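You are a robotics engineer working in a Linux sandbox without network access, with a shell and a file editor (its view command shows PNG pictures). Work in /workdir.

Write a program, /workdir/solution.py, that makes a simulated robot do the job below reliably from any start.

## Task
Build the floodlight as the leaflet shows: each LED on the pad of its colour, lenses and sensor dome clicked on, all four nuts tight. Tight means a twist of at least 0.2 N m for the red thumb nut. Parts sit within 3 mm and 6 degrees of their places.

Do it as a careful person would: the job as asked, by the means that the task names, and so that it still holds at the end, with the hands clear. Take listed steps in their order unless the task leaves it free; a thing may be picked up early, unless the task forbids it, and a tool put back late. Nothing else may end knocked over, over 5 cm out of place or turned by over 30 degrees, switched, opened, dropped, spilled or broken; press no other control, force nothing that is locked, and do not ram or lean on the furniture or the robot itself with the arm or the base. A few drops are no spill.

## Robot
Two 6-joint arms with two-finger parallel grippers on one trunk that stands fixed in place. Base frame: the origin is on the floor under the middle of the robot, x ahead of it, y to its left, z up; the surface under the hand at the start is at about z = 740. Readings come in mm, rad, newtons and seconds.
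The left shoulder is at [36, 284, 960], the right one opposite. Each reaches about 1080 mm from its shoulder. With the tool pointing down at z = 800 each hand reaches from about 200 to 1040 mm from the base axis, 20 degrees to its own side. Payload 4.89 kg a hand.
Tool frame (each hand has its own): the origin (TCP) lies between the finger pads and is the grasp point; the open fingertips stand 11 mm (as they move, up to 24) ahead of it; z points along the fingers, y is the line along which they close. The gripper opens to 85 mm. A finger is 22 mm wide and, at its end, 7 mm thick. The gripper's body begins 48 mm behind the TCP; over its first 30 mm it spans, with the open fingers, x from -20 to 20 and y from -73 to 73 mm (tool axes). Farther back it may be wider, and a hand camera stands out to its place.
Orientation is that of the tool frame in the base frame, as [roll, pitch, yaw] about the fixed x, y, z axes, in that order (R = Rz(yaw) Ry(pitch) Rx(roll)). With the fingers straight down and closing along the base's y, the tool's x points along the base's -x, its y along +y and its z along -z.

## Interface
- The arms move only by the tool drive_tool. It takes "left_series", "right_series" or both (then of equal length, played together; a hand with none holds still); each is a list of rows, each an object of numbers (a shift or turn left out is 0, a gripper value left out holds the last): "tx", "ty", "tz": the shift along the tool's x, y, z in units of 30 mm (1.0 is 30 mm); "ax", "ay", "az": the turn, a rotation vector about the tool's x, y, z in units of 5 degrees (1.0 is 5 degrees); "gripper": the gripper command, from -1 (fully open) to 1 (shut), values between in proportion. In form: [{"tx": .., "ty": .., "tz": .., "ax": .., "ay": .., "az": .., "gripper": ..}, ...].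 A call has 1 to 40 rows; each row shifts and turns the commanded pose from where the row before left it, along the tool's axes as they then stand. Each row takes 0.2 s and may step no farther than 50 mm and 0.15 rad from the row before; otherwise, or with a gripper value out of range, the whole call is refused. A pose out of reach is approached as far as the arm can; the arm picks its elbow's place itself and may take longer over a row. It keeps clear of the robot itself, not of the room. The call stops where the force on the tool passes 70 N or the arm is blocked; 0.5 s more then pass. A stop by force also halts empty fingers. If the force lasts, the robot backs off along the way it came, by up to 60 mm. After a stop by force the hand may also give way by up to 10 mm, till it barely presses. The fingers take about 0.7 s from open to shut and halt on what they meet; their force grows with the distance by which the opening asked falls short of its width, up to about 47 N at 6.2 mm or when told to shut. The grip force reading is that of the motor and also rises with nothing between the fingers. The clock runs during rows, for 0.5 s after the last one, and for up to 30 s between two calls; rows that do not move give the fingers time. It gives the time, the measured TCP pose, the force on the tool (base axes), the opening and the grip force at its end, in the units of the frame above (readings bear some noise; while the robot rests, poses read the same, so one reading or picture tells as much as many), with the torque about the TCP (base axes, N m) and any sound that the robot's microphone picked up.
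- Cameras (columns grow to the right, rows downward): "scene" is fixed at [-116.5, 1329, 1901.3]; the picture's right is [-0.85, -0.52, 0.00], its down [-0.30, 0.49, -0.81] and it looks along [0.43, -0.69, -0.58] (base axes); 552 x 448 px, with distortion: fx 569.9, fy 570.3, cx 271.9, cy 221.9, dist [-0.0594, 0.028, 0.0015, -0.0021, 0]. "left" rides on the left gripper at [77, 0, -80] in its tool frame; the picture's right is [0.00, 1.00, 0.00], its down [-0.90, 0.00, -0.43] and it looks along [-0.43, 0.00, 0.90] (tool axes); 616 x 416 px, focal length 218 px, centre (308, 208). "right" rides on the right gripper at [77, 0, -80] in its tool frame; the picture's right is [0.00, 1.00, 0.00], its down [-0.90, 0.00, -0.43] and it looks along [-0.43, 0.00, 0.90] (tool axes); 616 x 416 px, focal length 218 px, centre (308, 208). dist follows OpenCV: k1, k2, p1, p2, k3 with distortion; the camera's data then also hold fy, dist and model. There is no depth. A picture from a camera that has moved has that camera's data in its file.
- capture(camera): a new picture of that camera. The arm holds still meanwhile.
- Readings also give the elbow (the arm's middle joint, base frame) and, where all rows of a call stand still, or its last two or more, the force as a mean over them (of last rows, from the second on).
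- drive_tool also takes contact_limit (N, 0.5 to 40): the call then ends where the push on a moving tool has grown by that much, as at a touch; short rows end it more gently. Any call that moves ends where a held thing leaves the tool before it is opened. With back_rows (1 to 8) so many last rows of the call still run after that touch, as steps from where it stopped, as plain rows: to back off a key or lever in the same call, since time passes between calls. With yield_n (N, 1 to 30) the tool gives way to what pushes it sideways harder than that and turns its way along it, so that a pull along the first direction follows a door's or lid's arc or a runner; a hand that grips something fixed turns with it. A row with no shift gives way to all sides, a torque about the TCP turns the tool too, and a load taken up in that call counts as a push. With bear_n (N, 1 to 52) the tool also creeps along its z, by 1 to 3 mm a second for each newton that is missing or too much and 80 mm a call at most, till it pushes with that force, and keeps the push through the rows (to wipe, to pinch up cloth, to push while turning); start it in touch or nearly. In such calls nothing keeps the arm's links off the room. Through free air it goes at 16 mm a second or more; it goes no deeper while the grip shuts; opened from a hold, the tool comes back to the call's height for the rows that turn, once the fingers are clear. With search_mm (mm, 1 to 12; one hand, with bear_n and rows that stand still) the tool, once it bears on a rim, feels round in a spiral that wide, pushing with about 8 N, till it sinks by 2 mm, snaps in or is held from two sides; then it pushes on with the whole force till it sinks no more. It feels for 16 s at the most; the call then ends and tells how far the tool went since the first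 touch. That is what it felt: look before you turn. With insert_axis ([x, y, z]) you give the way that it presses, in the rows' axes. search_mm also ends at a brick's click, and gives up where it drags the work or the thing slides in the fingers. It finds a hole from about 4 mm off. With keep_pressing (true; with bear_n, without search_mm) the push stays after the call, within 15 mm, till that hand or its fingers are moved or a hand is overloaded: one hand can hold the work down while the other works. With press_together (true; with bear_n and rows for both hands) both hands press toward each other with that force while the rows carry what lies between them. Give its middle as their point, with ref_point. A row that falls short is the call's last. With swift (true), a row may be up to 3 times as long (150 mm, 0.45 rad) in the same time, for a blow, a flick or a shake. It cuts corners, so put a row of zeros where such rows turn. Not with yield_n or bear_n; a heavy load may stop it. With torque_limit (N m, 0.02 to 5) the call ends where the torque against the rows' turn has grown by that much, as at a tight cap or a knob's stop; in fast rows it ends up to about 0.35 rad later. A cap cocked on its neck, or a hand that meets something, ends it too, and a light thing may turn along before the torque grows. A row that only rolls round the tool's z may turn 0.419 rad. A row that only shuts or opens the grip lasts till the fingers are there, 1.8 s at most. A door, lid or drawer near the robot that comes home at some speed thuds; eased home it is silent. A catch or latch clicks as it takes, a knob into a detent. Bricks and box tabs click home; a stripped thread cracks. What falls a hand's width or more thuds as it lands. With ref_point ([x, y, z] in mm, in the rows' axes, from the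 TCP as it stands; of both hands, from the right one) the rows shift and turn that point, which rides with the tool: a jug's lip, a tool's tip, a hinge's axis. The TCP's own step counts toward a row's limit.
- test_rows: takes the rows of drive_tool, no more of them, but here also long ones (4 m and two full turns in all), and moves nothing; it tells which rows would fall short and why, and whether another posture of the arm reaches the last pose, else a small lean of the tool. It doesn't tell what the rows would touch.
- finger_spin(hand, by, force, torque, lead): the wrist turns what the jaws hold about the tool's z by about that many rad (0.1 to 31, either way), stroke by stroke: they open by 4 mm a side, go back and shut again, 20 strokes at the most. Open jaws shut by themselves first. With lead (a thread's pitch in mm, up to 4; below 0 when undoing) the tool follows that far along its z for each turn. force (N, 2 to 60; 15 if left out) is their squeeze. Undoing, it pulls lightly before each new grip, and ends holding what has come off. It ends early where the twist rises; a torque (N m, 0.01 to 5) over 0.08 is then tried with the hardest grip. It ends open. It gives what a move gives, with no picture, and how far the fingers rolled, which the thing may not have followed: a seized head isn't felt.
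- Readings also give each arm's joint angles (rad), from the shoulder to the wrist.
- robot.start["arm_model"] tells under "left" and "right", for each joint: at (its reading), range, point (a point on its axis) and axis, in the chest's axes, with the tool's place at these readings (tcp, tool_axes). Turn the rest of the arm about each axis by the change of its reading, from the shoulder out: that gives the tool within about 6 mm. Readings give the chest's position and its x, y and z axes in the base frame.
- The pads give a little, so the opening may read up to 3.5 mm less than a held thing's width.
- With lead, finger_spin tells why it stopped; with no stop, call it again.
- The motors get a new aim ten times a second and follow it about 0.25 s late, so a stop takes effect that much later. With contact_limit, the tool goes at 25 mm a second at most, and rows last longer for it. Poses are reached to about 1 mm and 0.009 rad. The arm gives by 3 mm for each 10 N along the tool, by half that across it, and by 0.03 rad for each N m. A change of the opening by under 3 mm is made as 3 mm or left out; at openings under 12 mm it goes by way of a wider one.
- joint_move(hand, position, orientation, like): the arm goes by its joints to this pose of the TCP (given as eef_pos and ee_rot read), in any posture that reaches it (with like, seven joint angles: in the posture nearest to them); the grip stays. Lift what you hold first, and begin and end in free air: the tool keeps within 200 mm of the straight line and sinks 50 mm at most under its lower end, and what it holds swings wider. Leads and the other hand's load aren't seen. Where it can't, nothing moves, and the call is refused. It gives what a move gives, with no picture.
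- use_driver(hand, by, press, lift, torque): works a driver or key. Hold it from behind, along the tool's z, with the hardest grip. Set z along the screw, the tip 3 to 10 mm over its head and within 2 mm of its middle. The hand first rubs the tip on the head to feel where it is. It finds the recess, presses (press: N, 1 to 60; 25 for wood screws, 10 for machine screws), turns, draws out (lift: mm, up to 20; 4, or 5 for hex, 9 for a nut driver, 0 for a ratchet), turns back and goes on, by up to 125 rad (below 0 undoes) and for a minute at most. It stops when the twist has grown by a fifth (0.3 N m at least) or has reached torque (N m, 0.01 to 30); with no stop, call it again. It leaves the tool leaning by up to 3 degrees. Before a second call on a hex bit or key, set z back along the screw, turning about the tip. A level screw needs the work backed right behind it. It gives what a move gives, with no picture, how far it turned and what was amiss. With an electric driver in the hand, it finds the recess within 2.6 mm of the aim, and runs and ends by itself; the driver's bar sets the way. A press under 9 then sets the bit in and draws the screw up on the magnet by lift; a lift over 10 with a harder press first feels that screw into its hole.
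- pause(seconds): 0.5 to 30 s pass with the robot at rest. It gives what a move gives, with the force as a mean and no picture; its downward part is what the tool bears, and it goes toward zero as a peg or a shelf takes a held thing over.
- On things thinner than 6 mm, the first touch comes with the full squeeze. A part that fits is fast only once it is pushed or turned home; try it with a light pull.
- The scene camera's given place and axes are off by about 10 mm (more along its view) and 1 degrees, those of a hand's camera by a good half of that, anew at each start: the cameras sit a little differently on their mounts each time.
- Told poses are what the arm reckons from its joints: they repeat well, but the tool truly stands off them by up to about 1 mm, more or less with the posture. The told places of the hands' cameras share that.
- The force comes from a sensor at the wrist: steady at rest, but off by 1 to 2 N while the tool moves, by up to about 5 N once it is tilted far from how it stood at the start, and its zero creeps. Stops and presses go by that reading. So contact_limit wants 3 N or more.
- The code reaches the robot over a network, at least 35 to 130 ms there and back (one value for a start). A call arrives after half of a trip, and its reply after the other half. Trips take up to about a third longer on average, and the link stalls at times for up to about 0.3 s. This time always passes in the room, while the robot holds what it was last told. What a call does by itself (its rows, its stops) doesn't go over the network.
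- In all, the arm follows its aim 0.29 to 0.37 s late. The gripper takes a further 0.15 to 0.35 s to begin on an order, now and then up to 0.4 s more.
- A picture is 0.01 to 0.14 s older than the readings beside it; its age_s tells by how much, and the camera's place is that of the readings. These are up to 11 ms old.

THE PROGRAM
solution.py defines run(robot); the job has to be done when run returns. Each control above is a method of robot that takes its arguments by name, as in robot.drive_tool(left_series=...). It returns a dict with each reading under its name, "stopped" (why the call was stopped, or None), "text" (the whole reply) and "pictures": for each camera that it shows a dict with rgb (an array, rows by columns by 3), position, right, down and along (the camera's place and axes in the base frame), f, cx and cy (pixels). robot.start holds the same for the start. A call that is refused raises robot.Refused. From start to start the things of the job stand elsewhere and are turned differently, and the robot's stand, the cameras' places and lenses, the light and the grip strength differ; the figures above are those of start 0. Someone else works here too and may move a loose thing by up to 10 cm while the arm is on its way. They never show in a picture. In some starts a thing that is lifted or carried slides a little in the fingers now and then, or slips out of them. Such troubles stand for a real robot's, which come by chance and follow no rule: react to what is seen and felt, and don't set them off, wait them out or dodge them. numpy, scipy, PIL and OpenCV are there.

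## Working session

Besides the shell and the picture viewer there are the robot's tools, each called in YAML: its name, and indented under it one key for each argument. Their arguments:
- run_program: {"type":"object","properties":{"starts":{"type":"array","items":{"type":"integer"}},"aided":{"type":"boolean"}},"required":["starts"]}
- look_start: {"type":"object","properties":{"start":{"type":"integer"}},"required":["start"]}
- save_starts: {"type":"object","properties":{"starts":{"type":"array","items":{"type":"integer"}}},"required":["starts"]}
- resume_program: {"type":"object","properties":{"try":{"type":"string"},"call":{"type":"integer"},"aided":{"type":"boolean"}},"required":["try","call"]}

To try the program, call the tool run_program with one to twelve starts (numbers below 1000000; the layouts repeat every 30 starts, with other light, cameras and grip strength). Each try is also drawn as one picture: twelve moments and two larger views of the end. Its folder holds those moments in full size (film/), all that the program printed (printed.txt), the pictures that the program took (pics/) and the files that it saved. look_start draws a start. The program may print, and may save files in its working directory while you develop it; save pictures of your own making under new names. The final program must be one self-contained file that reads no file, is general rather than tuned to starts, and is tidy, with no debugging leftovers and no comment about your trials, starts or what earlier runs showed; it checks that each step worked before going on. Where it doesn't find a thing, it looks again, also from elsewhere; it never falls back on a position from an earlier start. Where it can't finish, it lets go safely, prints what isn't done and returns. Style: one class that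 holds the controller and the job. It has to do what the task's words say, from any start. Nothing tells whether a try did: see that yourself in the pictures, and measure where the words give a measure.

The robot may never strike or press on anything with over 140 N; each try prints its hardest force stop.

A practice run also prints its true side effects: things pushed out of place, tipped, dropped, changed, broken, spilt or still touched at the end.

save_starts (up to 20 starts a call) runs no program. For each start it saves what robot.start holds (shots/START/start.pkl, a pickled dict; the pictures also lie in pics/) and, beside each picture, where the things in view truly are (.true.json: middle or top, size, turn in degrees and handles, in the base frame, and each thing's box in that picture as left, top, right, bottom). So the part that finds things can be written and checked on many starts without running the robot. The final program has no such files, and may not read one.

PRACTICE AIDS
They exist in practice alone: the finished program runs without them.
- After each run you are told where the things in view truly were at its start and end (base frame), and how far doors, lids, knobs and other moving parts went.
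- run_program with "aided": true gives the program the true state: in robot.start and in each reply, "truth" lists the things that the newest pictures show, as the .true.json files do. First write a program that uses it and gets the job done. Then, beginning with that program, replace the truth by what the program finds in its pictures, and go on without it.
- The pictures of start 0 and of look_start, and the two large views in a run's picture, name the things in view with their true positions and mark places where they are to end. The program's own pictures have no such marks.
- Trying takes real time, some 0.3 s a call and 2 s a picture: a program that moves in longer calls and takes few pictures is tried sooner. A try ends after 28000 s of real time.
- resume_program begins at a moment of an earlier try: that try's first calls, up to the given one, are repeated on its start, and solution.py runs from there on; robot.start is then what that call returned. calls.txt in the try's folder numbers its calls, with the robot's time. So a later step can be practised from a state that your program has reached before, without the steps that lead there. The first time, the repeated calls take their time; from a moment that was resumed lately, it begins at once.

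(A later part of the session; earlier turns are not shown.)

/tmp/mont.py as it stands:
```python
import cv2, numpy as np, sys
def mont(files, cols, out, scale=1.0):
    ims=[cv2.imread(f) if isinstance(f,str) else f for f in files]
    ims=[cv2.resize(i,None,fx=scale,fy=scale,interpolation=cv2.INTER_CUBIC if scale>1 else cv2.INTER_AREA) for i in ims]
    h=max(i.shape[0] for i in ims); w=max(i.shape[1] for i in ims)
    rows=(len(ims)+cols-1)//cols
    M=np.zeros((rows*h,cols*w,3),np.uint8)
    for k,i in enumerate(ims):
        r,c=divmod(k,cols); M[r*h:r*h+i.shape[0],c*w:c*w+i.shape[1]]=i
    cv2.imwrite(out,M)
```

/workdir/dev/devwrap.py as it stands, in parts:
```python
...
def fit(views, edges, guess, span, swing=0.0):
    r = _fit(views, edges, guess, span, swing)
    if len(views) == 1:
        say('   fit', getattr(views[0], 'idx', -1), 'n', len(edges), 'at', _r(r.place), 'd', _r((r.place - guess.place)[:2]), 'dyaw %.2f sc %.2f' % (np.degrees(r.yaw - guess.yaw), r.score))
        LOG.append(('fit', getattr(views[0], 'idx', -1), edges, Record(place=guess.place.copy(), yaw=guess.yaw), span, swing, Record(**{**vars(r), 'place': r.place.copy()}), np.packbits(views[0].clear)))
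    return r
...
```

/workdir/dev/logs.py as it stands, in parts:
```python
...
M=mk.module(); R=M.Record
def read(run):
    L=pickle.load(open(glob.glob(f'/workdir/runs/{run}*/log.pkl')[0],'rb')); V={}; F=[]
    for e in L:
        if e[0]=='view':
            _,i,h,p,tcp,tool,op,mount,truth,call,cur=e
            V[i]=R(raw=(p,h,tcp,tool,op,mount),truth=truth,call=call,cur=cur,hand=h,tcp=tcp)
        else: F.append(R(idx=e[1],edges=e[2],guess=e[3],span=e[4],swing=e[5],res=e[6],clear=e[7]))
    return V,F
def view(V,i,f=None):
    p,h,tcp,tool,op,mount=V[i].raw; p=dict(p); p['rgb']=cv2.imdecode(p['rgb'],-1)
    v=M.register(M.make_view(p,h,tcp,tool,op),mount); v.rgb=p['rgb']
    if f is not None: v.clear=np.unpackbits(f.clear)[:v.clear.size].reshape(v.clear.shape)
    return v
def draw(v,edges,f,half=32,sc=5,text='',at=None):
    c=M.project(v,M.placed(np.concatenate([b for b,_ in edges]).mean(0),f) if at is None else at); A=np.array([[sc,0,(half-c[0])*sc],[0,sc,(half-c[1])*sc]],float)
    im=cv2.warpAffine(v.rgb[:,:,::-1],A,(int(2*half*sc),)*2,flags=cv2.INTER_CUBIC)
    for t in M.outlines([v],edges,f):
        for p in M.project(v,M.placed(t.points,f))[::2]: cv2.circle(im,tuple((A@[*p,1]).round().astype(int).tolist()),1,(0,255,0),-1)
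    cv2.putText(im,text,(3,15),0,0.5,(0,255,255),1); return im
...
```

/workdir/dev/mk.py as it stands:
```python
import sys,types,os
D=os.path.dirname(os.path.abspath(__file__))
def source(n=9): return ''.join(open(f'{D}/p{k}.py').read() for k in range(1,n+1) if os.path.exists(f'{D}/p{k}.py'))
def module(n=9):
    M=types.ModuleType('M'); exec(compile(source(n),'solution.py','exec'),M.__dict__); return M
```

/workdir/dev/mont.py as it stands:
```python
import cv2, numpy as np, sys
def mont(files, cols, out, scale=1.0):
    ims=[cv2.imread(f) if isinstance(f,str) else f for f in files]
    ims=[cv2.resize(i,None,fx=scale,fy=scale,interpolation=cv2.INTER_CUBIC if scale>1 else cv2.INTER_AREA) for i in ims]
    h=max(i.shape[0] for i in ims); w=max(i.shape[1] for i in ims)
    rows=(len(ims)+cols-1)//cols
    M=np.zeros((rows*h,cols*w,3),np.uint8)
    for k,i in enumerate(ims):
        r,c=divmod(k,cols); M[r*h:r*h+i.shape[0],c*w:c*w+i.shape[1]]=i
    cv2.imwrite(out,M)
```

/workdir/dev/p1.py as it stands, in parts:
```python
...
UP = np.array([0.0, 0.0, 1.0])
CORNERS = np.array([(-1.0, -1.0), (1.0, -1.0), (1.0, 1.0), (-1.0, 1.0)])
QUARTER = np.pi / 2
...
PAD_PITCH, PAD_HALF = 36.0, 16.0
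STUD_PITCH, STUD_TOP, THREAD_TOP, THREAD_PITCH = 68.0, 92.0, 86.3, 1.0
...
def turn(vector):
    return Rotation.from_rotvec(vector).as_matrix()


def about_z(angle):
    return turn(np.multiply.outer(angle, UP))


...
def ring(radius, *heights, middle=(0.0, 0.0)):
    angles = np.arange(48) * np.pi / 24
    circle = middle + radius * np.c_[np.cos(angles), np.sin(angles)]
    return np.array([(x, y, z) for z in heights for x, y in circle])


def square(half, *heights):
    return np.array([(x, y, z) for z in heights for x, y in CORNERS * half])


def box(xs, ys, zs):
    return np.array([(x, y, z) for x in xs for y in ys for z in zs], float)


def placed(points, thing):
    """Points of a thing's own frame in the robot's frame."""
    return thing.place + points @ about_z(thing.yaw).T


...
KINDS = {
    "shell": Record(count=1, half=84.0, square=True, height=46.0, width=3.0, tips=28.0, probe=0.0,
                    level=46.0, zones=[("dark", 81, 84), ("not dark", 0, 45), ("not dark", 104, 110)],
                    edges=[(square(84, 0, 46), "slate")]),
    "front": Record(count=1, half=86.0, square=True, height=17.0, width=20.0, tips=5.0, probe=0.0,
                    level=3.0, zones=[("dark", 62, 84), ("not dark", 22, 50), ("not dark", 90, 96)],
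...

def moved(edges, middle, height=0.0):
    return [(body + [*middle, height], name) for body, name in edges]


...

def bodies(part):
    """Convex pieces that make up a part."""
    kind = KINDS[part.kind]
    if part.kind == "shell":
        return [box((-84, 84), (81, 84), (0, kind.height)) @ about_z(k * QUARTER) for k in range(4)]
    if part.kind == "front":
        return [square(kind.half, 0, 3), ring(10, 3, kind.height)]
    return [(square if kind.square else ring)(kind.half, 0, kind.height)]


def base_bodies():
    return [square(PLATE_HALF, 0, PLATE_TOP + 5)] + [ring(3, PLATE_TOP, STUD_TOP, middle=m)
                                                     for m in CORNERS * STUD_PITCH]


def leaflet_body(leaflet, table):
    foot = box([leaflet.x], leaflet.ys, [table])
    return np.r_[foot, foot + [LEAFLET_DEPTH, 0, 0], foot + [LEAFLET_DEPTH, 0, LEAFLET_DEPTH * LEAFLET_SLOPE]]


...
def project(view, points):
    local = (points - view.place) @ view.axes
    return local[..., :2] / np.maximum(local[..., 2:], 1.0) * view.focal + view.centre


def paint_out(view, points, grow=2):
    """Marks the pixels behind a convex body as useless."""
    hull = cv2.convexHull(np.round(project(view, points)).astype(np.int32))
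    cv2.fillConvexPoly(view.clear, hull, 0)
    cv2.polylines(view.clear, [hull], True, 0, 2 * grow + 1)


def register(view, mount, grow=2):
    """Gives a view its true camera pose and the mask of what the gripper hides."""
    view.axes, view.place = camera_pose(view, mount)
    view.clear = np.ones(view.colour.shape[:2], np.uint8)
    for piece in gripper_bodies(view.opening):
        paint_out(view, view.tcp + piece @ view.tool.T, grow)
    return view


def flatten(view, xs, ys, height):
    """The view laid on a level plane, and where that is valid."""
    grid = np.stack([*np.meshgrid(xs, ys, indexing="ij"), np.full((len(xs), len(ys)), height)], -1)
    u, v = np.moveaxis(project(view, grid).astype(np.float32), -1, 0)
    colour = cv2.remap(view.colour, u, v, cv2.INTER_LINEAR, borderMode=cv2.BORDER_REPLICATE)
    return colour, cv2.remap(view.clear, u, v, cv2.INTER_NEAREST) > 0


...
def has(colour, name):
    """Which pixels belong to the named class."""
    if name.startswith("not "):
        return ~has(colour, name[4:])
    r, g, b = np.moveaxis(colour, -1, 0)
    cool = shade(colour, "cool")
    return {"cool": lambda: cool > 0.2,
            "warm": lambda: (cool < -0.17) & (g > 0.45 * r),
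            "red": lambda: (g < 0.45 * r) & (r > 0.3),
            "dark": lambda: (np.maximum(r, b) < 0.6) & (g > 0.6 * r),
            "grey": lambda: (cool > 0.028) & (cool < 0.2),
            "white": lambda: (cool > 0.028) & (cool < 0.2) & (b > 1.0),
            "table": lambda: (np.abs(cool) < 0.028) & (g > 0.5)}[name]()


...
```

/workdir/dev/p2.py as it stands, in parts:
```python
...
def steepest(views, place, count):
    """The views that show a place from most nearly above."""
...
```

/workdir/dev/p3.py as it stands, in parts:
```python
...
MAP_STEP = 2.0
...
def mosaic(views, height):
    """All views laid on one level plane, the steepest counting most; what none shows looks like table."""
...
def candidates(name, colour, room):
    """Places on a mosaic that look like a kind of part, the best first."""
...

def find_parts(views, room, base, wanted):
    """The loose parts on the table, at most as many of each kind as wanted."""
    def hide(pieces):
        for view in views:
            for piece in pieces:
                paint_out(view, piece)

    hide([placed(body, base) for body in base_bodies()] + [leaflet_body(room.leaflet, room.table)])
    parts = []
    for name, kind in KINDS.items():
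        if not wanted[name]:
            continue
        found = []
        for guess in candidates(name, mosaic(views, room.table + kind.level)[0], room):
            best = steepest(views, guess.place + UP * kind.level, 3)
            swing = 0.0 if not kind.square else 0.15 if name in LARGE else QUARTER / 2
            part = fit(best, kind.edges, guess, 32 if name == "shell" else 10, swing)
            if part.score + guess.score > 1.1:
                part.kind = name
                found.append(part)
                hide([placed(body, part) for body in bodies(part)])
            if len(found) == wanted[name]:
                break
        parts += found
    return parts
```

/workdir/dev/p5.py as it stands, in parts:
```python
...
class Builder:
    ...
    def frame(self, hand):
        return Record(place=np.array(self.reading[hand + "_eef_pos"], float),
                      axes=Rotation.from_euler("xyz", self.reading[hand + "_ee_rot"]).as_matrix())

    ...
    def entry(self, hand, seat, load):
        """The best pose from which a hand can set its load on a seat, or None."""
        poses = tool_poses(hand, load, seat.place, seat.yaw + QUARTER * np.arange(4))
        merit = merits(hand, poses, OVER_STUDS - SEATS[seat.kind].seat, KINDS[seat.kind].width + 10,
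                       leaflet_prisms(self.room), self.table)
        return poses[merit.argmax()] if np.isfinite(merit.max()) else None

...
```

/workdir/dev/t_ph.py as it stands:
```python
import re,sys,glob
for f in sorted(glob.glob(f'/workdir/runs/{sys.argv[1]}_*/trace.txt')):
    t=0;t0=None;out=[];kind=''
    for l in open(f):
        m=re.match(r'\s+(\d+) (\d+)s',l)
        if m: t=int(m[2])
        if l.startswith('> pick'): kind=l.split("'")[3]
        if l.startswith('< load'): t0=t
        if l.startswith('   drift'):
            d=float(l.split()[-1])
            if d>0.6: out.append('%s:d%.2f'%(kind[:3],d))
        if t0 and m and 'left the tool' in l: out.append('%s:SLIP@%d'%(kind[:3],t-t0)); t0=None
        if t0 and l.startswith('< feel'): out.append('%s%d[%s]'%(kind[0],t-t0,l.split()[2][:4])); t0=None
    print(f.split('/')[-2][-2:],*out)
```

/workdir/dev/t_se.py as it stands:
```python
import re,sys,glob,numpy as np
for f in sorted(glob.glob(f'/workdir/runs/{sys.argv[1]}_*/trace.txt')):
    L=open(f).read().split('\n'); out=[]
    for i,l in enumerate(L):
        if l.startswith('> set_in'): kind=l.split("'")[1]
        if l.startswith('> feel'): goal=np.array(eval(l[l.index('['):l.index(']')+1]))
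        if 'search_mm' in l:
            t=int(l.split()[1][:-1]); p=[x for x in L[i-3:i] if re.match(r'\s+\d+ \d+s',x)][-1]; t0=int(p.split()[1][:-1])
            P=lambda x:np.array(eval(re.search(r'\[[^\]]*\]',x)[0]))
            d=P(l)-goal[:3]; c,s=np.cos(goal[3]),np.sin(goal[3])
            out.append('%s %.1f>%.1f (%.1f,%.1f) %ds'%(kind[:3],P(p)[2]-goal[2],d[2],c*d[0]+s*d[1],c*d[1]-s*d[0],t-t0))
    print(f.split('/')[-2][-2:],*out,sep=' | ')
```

```bash
cd /workdir/dev && tail -5 ../runs/020_start63/trace.txt | cut -c1-160; python - <<'E'
import glob,collections,numpy as np
np.set_printoptions(precision=1,suppress=True,linewidth=200)
H=collections.defaultdict(list)
for f in sorted(glob.glob('/workdir/runs/020_*/trace.txt')):
    k=None
    for l in open(f):
        if l.startswith('> check'): k=l.split("'")[1]
        if l.startswith('> fill'): k=None
        if k and l.startswith('< feel'): H[k.replace('warm','cool')].append(float(l.split()[2])); k=None
for k,a in H.items(): a=np.sort(a); print(k,len(a),a[:3],np.median(a),a[-7:])
from logs import *
ims=[]
for s in (85,89):
    V,F=read('020_start%d'%s); print(s,{(t['tilt']) for i in V for t in V[i].truth or [] if 'nut' in t['name']},{(i,tuple(t['centre']),t['tilt']) for i in V for t in V[i].truth or [] if 'led' in t['name'] and t['tilt']>5 and V[i].cur=='pick'})
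    c=[(np.linalg.norm(np.array(t['centre'])-V[i].tcp),i,t) for i in V for t in V[i].truth or [] if 'nut' in t['name'] and V[i].cur=='pick' and t['centre'][2]<750 and 90<np.hypot(*(np.array(t['centre'])-V[i].tcp)[:2])<170]
    for _,i,t in sorted(c,key=lambda x:V[x[1]].tcp[2])[:4]:
        ims.append(draw(view(V,i),M.KINDS['nut'].edges[:1],R(place=np.array([*t['centre'][:2],740]),yaw=0.),40,3.5,str(i)))
mont(ims,4,'m.png')
E
```

```text
< feel 10.40 miss [-0.42, -1.03, -0.01]
  544 966s l drive_ 6  [788.7, -22.2, 867.0] F [-1.1, -0.9, 0.2] w 38.4   
! check the reflector part does not sit right
! fill the reflector part does not sit right
  545 970s l drive_ 20  [435.7, 364.9, 1051.0] F [-0.9, -0.1, -0.1] w 38.4   
cool 44 [-1.  -0.9 -0.8] -0.21 [0.  0.  0.1 0.1 0.8 0.8 3.4]
reflector 36 [-1.  -0.7 -0.7] -0.3 [-0.1 -0.1 -0.1  0.1 10.4 10.4 10.5]
lens 31 [-0.9 -0.9 -0.8] -0.22 [0.  0.  0.1 1.1 2.1 2.2 2.4]
shell 6 [-0.2 -0.2 -0.1] -0.095 [-0.2 -0.2 -0.1 -0.1 -0.1  0.1]
front 6 [-0.7 -0.3 -0.3] -0.185 [-0.7 -0.3 -0.3 -0.1  0.   0.1]
nut 19 [-0.5 -0.4 -0.1] 0.09 [0.3 0.3 0.3 0.4 0.4 0.4 0.5]
dome 4 [-0.7 -0.1  0.4] 0.15499999999999997 [-0.7 -0.1  0.4  0.9]
85 {0, 180} {(52, (648.0, -35.0, 752.0), 21), (57, (757.0, 0.0, 778.0), 7), (53, (648.0, -35.0, 752.0), 21), (54, (648.0, -34.0, 752.0), 21), (58, (759.0, 0.0, 778.0), 7)}
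89 {0, 180} set()
```

View /workdir/dev/m.png

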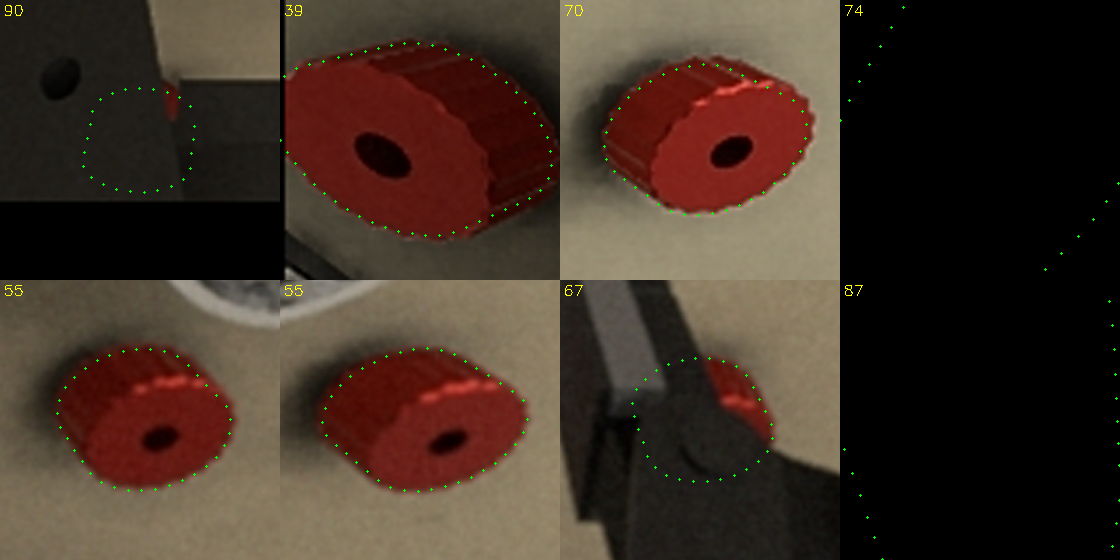

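```bash
cd /workdir/dev && python - <<'E'
from logs import *
ims=[]
for s in (85,89):
    V,F=read('020_start%d'%s)
    c=[(np.linalg.norm(np.array(t['centre'])-V[i].tcp),i,t) for i in V for t in V[i].truth or [] if 'nut' in t['name'] and t['tilt']==180]
    c=sorted(c,key=lambda x:x[0]); print([(i,t['centre'],V[i].cur) for _,i,t in c[:7]],c[0][2])
    for _,i,t in c[:6]:
        ims.append(draw(view(V,i),[(M.ring(12.5,0,9),'red'),(M.ring(7,14),'red')],R(place=np.array(t['centre'])-[0,0,7],yaw=0.),40,2.7,str(i)))
mont(ims,6,'m.png')
E
```

```text
[(148, [749.0, -108.0, 892.0], 'set_in'), (147, [850.0, -181.0, 747.0], 'pick'), (149, [730.0, -107.0, 827.0], 'check'), (159, [730.0, -107.0, 827.0], 'check'), (158, [730.0, -107.0, 827.0], 'set_in'), (154, [730.0, -107.0, 827.0], 'set_in'), (155, [730.0, -107.0, 827.0], 'check')] {'name': 'red thumb nut', 'centre': [749.0, -108.0, 892.0], 'size': [26.0, 26.0, 14.0], 'yaw': -62.0, 'tilt': 180, 'foot_top_z': [885.0, 899.0]}
[(124, [743.0, -182.0, 747.0], 'pick'), (125, [749.0, 83.0, 891.0], 'set_in'), (123, [743.0, -182.0, 747.0], 'pick'), (126, [732.0, 84.0, 827.0], 'check'), (130, [732.0, 84.0, 827.0], 'check'), (129, [732.0, 84.0, 827.0], 'set_in'), (115, [743.0, -182.0, 747.0], 'fill')] {'name': 'red thumb nut', 'centre': [743.0, -182.0, 747.0], 'size': [26.0, 26.0, 14.0], 'yaw': -112.0, 'tilt': 180, 'foot_top_z': [740.0, 754.0]}
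```

View /workdir/dev/m.png

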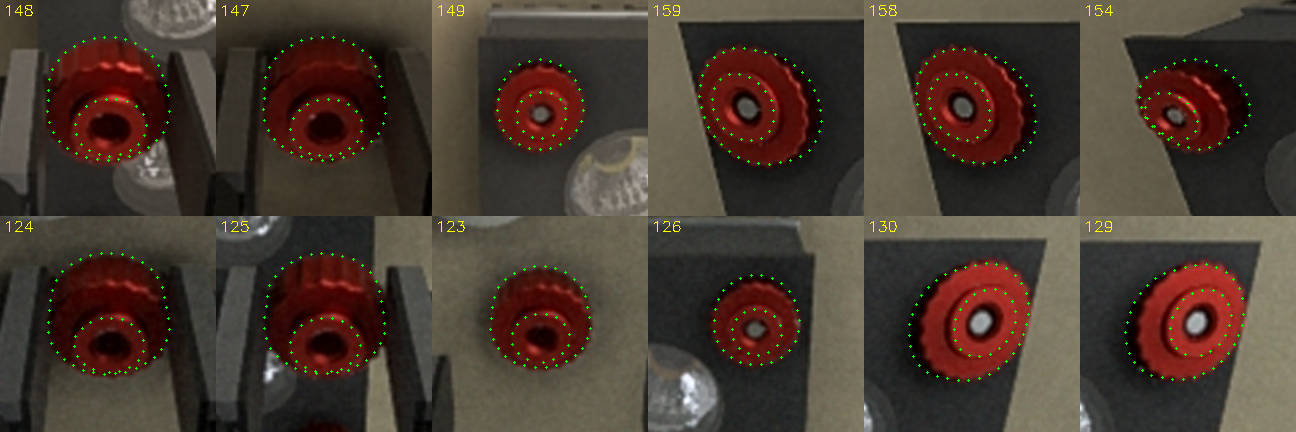

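```bash
cd /workdir/dev && mkdir -p old && cp p?.py devwrap.py old/ && cat mk.py
python - <<'E'
s=open('p1.py').read()
old=s[s.index('def placed('):s.index('def moved(')]
new='''def axes_of(thing):
    """A thing stands upright at its yaw, unless it is a stray with axes of its own."""
    return thing.axes if hasattr(thing, "axes") else about_z(thing.yaw)


def placed(points, thing):
    """Points of a thing's own frame in the robot's frame."""
    return thing.place + points @ axes_of(thing).T


def changed(record, **changes):
    return Record(**{**vars(record), **changes})


# ---------------------------------------------------------------- the parts

def led(colour):
    tint, other = ("bluer", "redder") if colour == "cool" else ("redder", "bluer")
    return Record(count=2, half=18.0, square=True, height=12.0, width=36.0, waist=6.0, tips=5.5, probe=14.0,
                  level=12.0, zones=[(colour, 13, 17.5), ("not " + colour, 28, 32)],
                  edges=[(square(18.3, 7, 12), colour)], seated=[(square(18, 11), tint), (ring(12, 11), other)],
                  looks=colour, patches=[(square(18, 0, 4), 0), (square(18, 4, 12), 1), (ring(11, 12), 0)],
                  tilts=(0, 90, 180))


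WINDOWS = [ring(22, 3, middle=middle) for middle in CORNERS * PAD_PITCH]
WALLS = [box((-84, 84), (81, 84), (0, 46)) @ about_z(k * QUARTER) for k in range(4)]
DOME = np.r_[ring(15, 0, 14), ring(13.8, 18), ring(11.3, 21.7), ring(8, 24)]
RIM = [(ring(25, 25, 32), "light"), (ring(22.5, 32), "dark")]

# half, square, height: the outline. width, waist, tips: what the fingers hold, its height and that of their tips.
# probe: the opening with which the fingertips feel the top. zones: what lies how far from the middle
# as seen from above at the level. edges: convex bodies, each with the shade that is stronger inside.
# patches: convex bodies from the bottom up that have the part's looks (1) or not (0).
# tilts: the angles, in degrees, at which it comes to rest on the table.
KINDS = {
    "shell": Record(count=1, half=84.0, square=True, height=46.0, width=3.0, waist=32.0, tips=28.0, probe=0.0,
                    level=46.0, zones=[("dark", 81, 84), ("not dark", 0, 45), ("not dark", 104, 110)],
                    edges=[(square(84, 0, 46), "slate")],
                    looks="dark", patches=[(wall, 1) for wall in WALLS], tilts=(0,)),
    "front": Record(count=1, half=86.0, square=True, height=17.0, width=20.0, waist=10.0, tips=5.0, probe=0.0,
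                    level=3.0, zones=[("dark", 62, 84), ("not dark", 22, 50), ("not dark", 90, 96)],
                    edges=[(square(86, 0, 3), "dark")] + [(window, "light") for window in WINDOWS],
                    looks="dark", patches=[(square(86, 0, 3), 1), (ring(10, 3, 17), 0)] + [(w, 0) for w in WINDOWS],
                    tilts=(0,)),
    "cool": led("cool"),
    "warm": led("warm"),
    "nut": Record(count=4, half=13.0, square=False, height=14.0, width=26.0, waist=9.5, tips=3.5, probe=10.0,
                  level=11.0, zones=[("red", 4, 11), ("not red", 19, 24)],
                  edges=[(ring(12.1, 5, 14), "red"), (ring(3.2, 14), "dark")],
                  looks="red", patches=[(ring(7, 0, 5), 1), (ring(12.5, 5, 14), 1)], tilts=(0, 90, 180)),
    "lens": Record(count=4, half=25.0, square=False, height=11.0, width=50.0, waist=7.0, tips=4.0, probe=38.0,
                   level=11.0, zones=[("dark", 20, 24), ("not dark", 0, 14), ("not dark", 30, 34)],
                   edges=[(ring(24.8, 3, 11), "dark")],
                   looks="dark", patches=[(ring(17, 5), 0), (ring(22, 0, 3), 1), (ring(25, 3, 11), 1), (ring(17, 5), 0)],
                   tilts=(0, 90, 180)),
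    "reflector": Record(count=4, half=25.0, square=False, height=32.0, width=50.0, waist=28.5, tips=22.0, probe=38.0,
                        level=32.0, zones=[("grey", 12, 23), ("not dark", 12, 23), ("not grey", 31, 36)],
                        edges=RIM, seated=RIM + 2 * [(ring(8, 4), "dark")],
                        looks="shiny", patches=[(ring(11.5, 0, 7), 1), (np.r_[ring(11.5, 7), ring(25, 25, 32)], 1)],
                        tilts=(0, 61.6, 180)),
    "dome": Record(count=1, half=15.0, square=False, height=24.0, width=30.0, waist=7.0, tips=4.0, probe=0.0,
                   level=16.0, zones=[("white", 0, 11), ("not grey", 21, 26)],
                   edges=[(DOME, "light")], looks="white", patches=[(DOME, 1)], tilts=(0, 90, 180)),
}


# seat: the height of a fitted part. entry: how much higher it has to be to move sideways.
# loose: the most by which it is higher once it has found its way in, but is not yet made fast.
SEATS = {
    "cool": Record(seat=30.0, entry=9.0, loose=1.3),
    "warm": Record(seat=30.0, entry=9.0, loose=1.3),
    "reflector": Record(seat=35.0, entry=12.0, loose=2.0),
    "lens": Record(seat=64.0, entry=8.0, loose=2.2),
    "shell": Record(seat=30.0, entry=70.0, loose=3.5),
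    "front": Record(seat=76.0, entry=23.0, loose=3.0),
    "nut": Record(seat=79.7, entry=17.0, loose=8.0),
    "dome": Record(seat=80.5, entry=17.0, loose=3.0),
}
CLICKING, LARGE = ("lens", "dome"), ("shell", "front")


'''
s=s.replace(old,new)
old=s[s.index('def bodies('):s.index('def base_bodies')]
new='''def bodies(part):
    """Convex pieces that make up a part."""
    kind = KINDS[part.kind]
    if part.kind == "shell":
        return WALLS
    if part.kind == "front":
        return [square(kind.half, 0, 3), ring(10, 3, kind.height)]
    return [(square if kind.square else ring)(kind.half, 0, kind.height)]


def surface(name):
    return np.concatenate([patch for patch, _ in KINDS[name].patches])


def is_stray(part):
    return hasattr(part, "axes")


'''
s=s.replace(old,new)
old=s[s.index('def register('):s.index('def flatten(')]
new=old.replace('def register(','''def masked(views, pieces):
    """Copies of views in which convex bodies are painted out."""
    views = [changed(view, clear=view.clear.copy()) for view in views]
    for view in views:
        for piece in pieces:
            paint_out(view, piece)
    return views


def register(''')
s=s.replace(old,new)
s=s.replace('''            "table": lambda''','''            "shiny": lambda: cv2.blur(np.abs(cv2.Laplacian(np.log(b + 0.3), cv2.CV_32F)), (5, 5)) > 0.12,
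            "table": lambda''')
open('p1.py','w').write(s)

s=open('p3.py').read()
old=s[s.index('def find_parts('):]
new='''def find_parts(views, room, base, names):
    """The parts of these kinds that stand upright on the table."""
    views = masked(views, [placed(body, base) for body in base_bodies()] + [leaflet_body(room.leaflet, room.table)])
    parts = []
    for name in names:
        kind, found = KINDS[name], []
        for guess in candidates(name, mosaic(views, room.table + kind.level)[0], room):
            best = steepest(views, guess.place + UP * kind.level, 3)
            swing = 0.0 if not kind.square else 0.15 if name in LARGE else QUARTER / 2
            part = fit(best, kind.edges, guess, 32 if name == "shell" else 10, swing)
            if part.score + guess.score > 1.1:
                found.append(changed(part, kind=name))
                views = masked(views, [placed(body, part) for body in bodies(found[-1])])
            if len(found) == kind.count:
                break
        parts += found
    return parts


# ---------------------------------------------------------------- finding a part that may lie in any way

def as_evidence(views, name):
    """Views whose pixels say for (1) or against (-1) a kind of part, or nothing (0)."""
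    return [changed(view, colour=(2 * has(view.colour, KINDS[name].looks) - 1).astype(np.float32) * view.clear)
            for view in views]


def blobs(views, name, xs, ys, table):
    """The middles of the few spots in space that most views show in the looks of a part."""
    size = int(2 * KINDS[name].half / MAP_STEP) | 1
    heights = table + np.arange(6, STUD_TOP + 25, 8)
    votes = []
    for height in heights:
        laid = [flatten(view, xs, ys, height) for view in views]
        share = sum((looks > 0) & valid for looks, valid in laid) / (sum(valid for _, valid in laid) + 1.0)
        votes.append(cv2.blur(share ** 2, (size, size)))
    best, level = np.max(votes, axis=0), np.argmax(votes, axis=0)
    for _ in range(3):
        i, j = np.unravel_index(best.argmax(), best.shape)
        if best[i, j] > 0.01:
            yield np.array([xs[i], ys[j], heights[level[i, j]]])
        cv2.circle(best, (int(j), int(i)), size, 0, -1)


def agreement(views, part):
    """The evidence that a part's patches cover, and how many pixels in sight they cover."""
    patches = [(placed(patch, part), value) for patch, value in KINDS[part.kind].patches]
    total = area = 0
    for view in views:
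        hulls = [(cv2.convexHull((16 * project(view, patch)).astype(np.int32)), value) for patch, value in patches]
        left, top, wide, high = np.array(cv2.boundingRect(np.concatenate([hull for hull, _ in hulls]))) // 16
        left, top, right, bottom = np.maximum([left, top, left + wide + 2, top + high + 2], 0)
        evidence = view.colour[top:bottom, left:right]
        if evidence.size:
            cover = np.zeros(evidence.shape, np.float32)
            for hull, value in hulls[::1 if (view.place - part.place) @ part.axes[:, 2] > 0 else -1]:
                cv2.fillConvexPoly(cover, hull - 16 * np.int32([left, top]), value, shift=4)
            cover *= evidence
            total, area = total + cover.sum(), area + np.count_nonzero(cover)
    return total, area


def posed(name, middle, axes, table=None):
    """A stray part with this middle and these axes; given the table, let down on it."""
    place = middle - axes[:, 2] * KINDS[name].height / 2
    if table is not None:
        place[2] = table - (surface(name) @ axes[2]).min()
    return Record(kind=name, place=place, axes=axes, middle=place + axes[:, 2] * KINDS[name].height / 2)


def anneal(views, starts, table, random):
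    """The pose that agrees best, by random steps from ever fewer starts. On a table they keep their tilt."""
    half = KINDS[starts[0].kind].half
    ranked = [(agreement(views, part)[0], part) for part in starts]
    for keep, steps, reach in ((12, 20, 2 + half / 6), (4, 60, 3.0), (1, 120, 1.0)):
        ranked = sorted(ranked, key=lambda entry: -entry[0])[:keep]
        for index, (score, part) in enumerate(ranked):
            for step in random.normal(size=(steps, 6)) * (random.random((steps, 6)) < 0.5) * reach:
                swing = step[3:] / half * (1 if table is None else UP)
                trial = posed(part.kind, part.middle + step[:3], turn(swing) @ part.axes, table)
                trial_score = agreement(views, trial)[0]
                if trial_score > score:
                    score, part = trial_score, trial
            ranked[index] = score, part
    total, area = agreement(views, ranked[0][1])
    return changed(ranked[0][1], score=total, share=total / (area + 1))


def find_stray(views, name, spots, table):
    """The pose of a part that lies in any way near one of some spots; a resting pose is preferred."""
    random = np.random.default_rng(0)
    yaws = np.radians(np.arange(0, 360, 20))

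    def starts(tilts, support):
        return [posed(name, spot, about_z(yaw) @ turn([0, np.radians(tilt), 0]), support)
                for spot in spots for tilt in tilts for yaw in yaws]

    resting = max((changed(anneal(views, starts([tilt], table), table, random), tilt=tilt)
                   for tilt in KINDS[name].tilts), key=lambda part: part.score)
    tilts = (0, 15, 30) if name in LARGE else (0, 30, 60, 90, 120, 180)
    free = anneal(views, starts(tilts, None) + [resting], None, random)
    return resting if resting.score > 0.93 * free.score else changed(free, tilt=None)
'''
s=s.replace(old,new)
open('p3.py','w').write(s)
E
```

```text
import sys,types,os
D=os.path.dirname(os.path.abspath(__file__))
def source(n=9): return ''.join(open(f'{D}/p{k}.py').read() for k in range(1,n+1) if os.path.exists(f'{D}/p{k}.py'))
def module(n=9):
    M=types.ModuleType('M'); exec(compile(source(n),'solution.py','exec'),M.__dict__); return M
```

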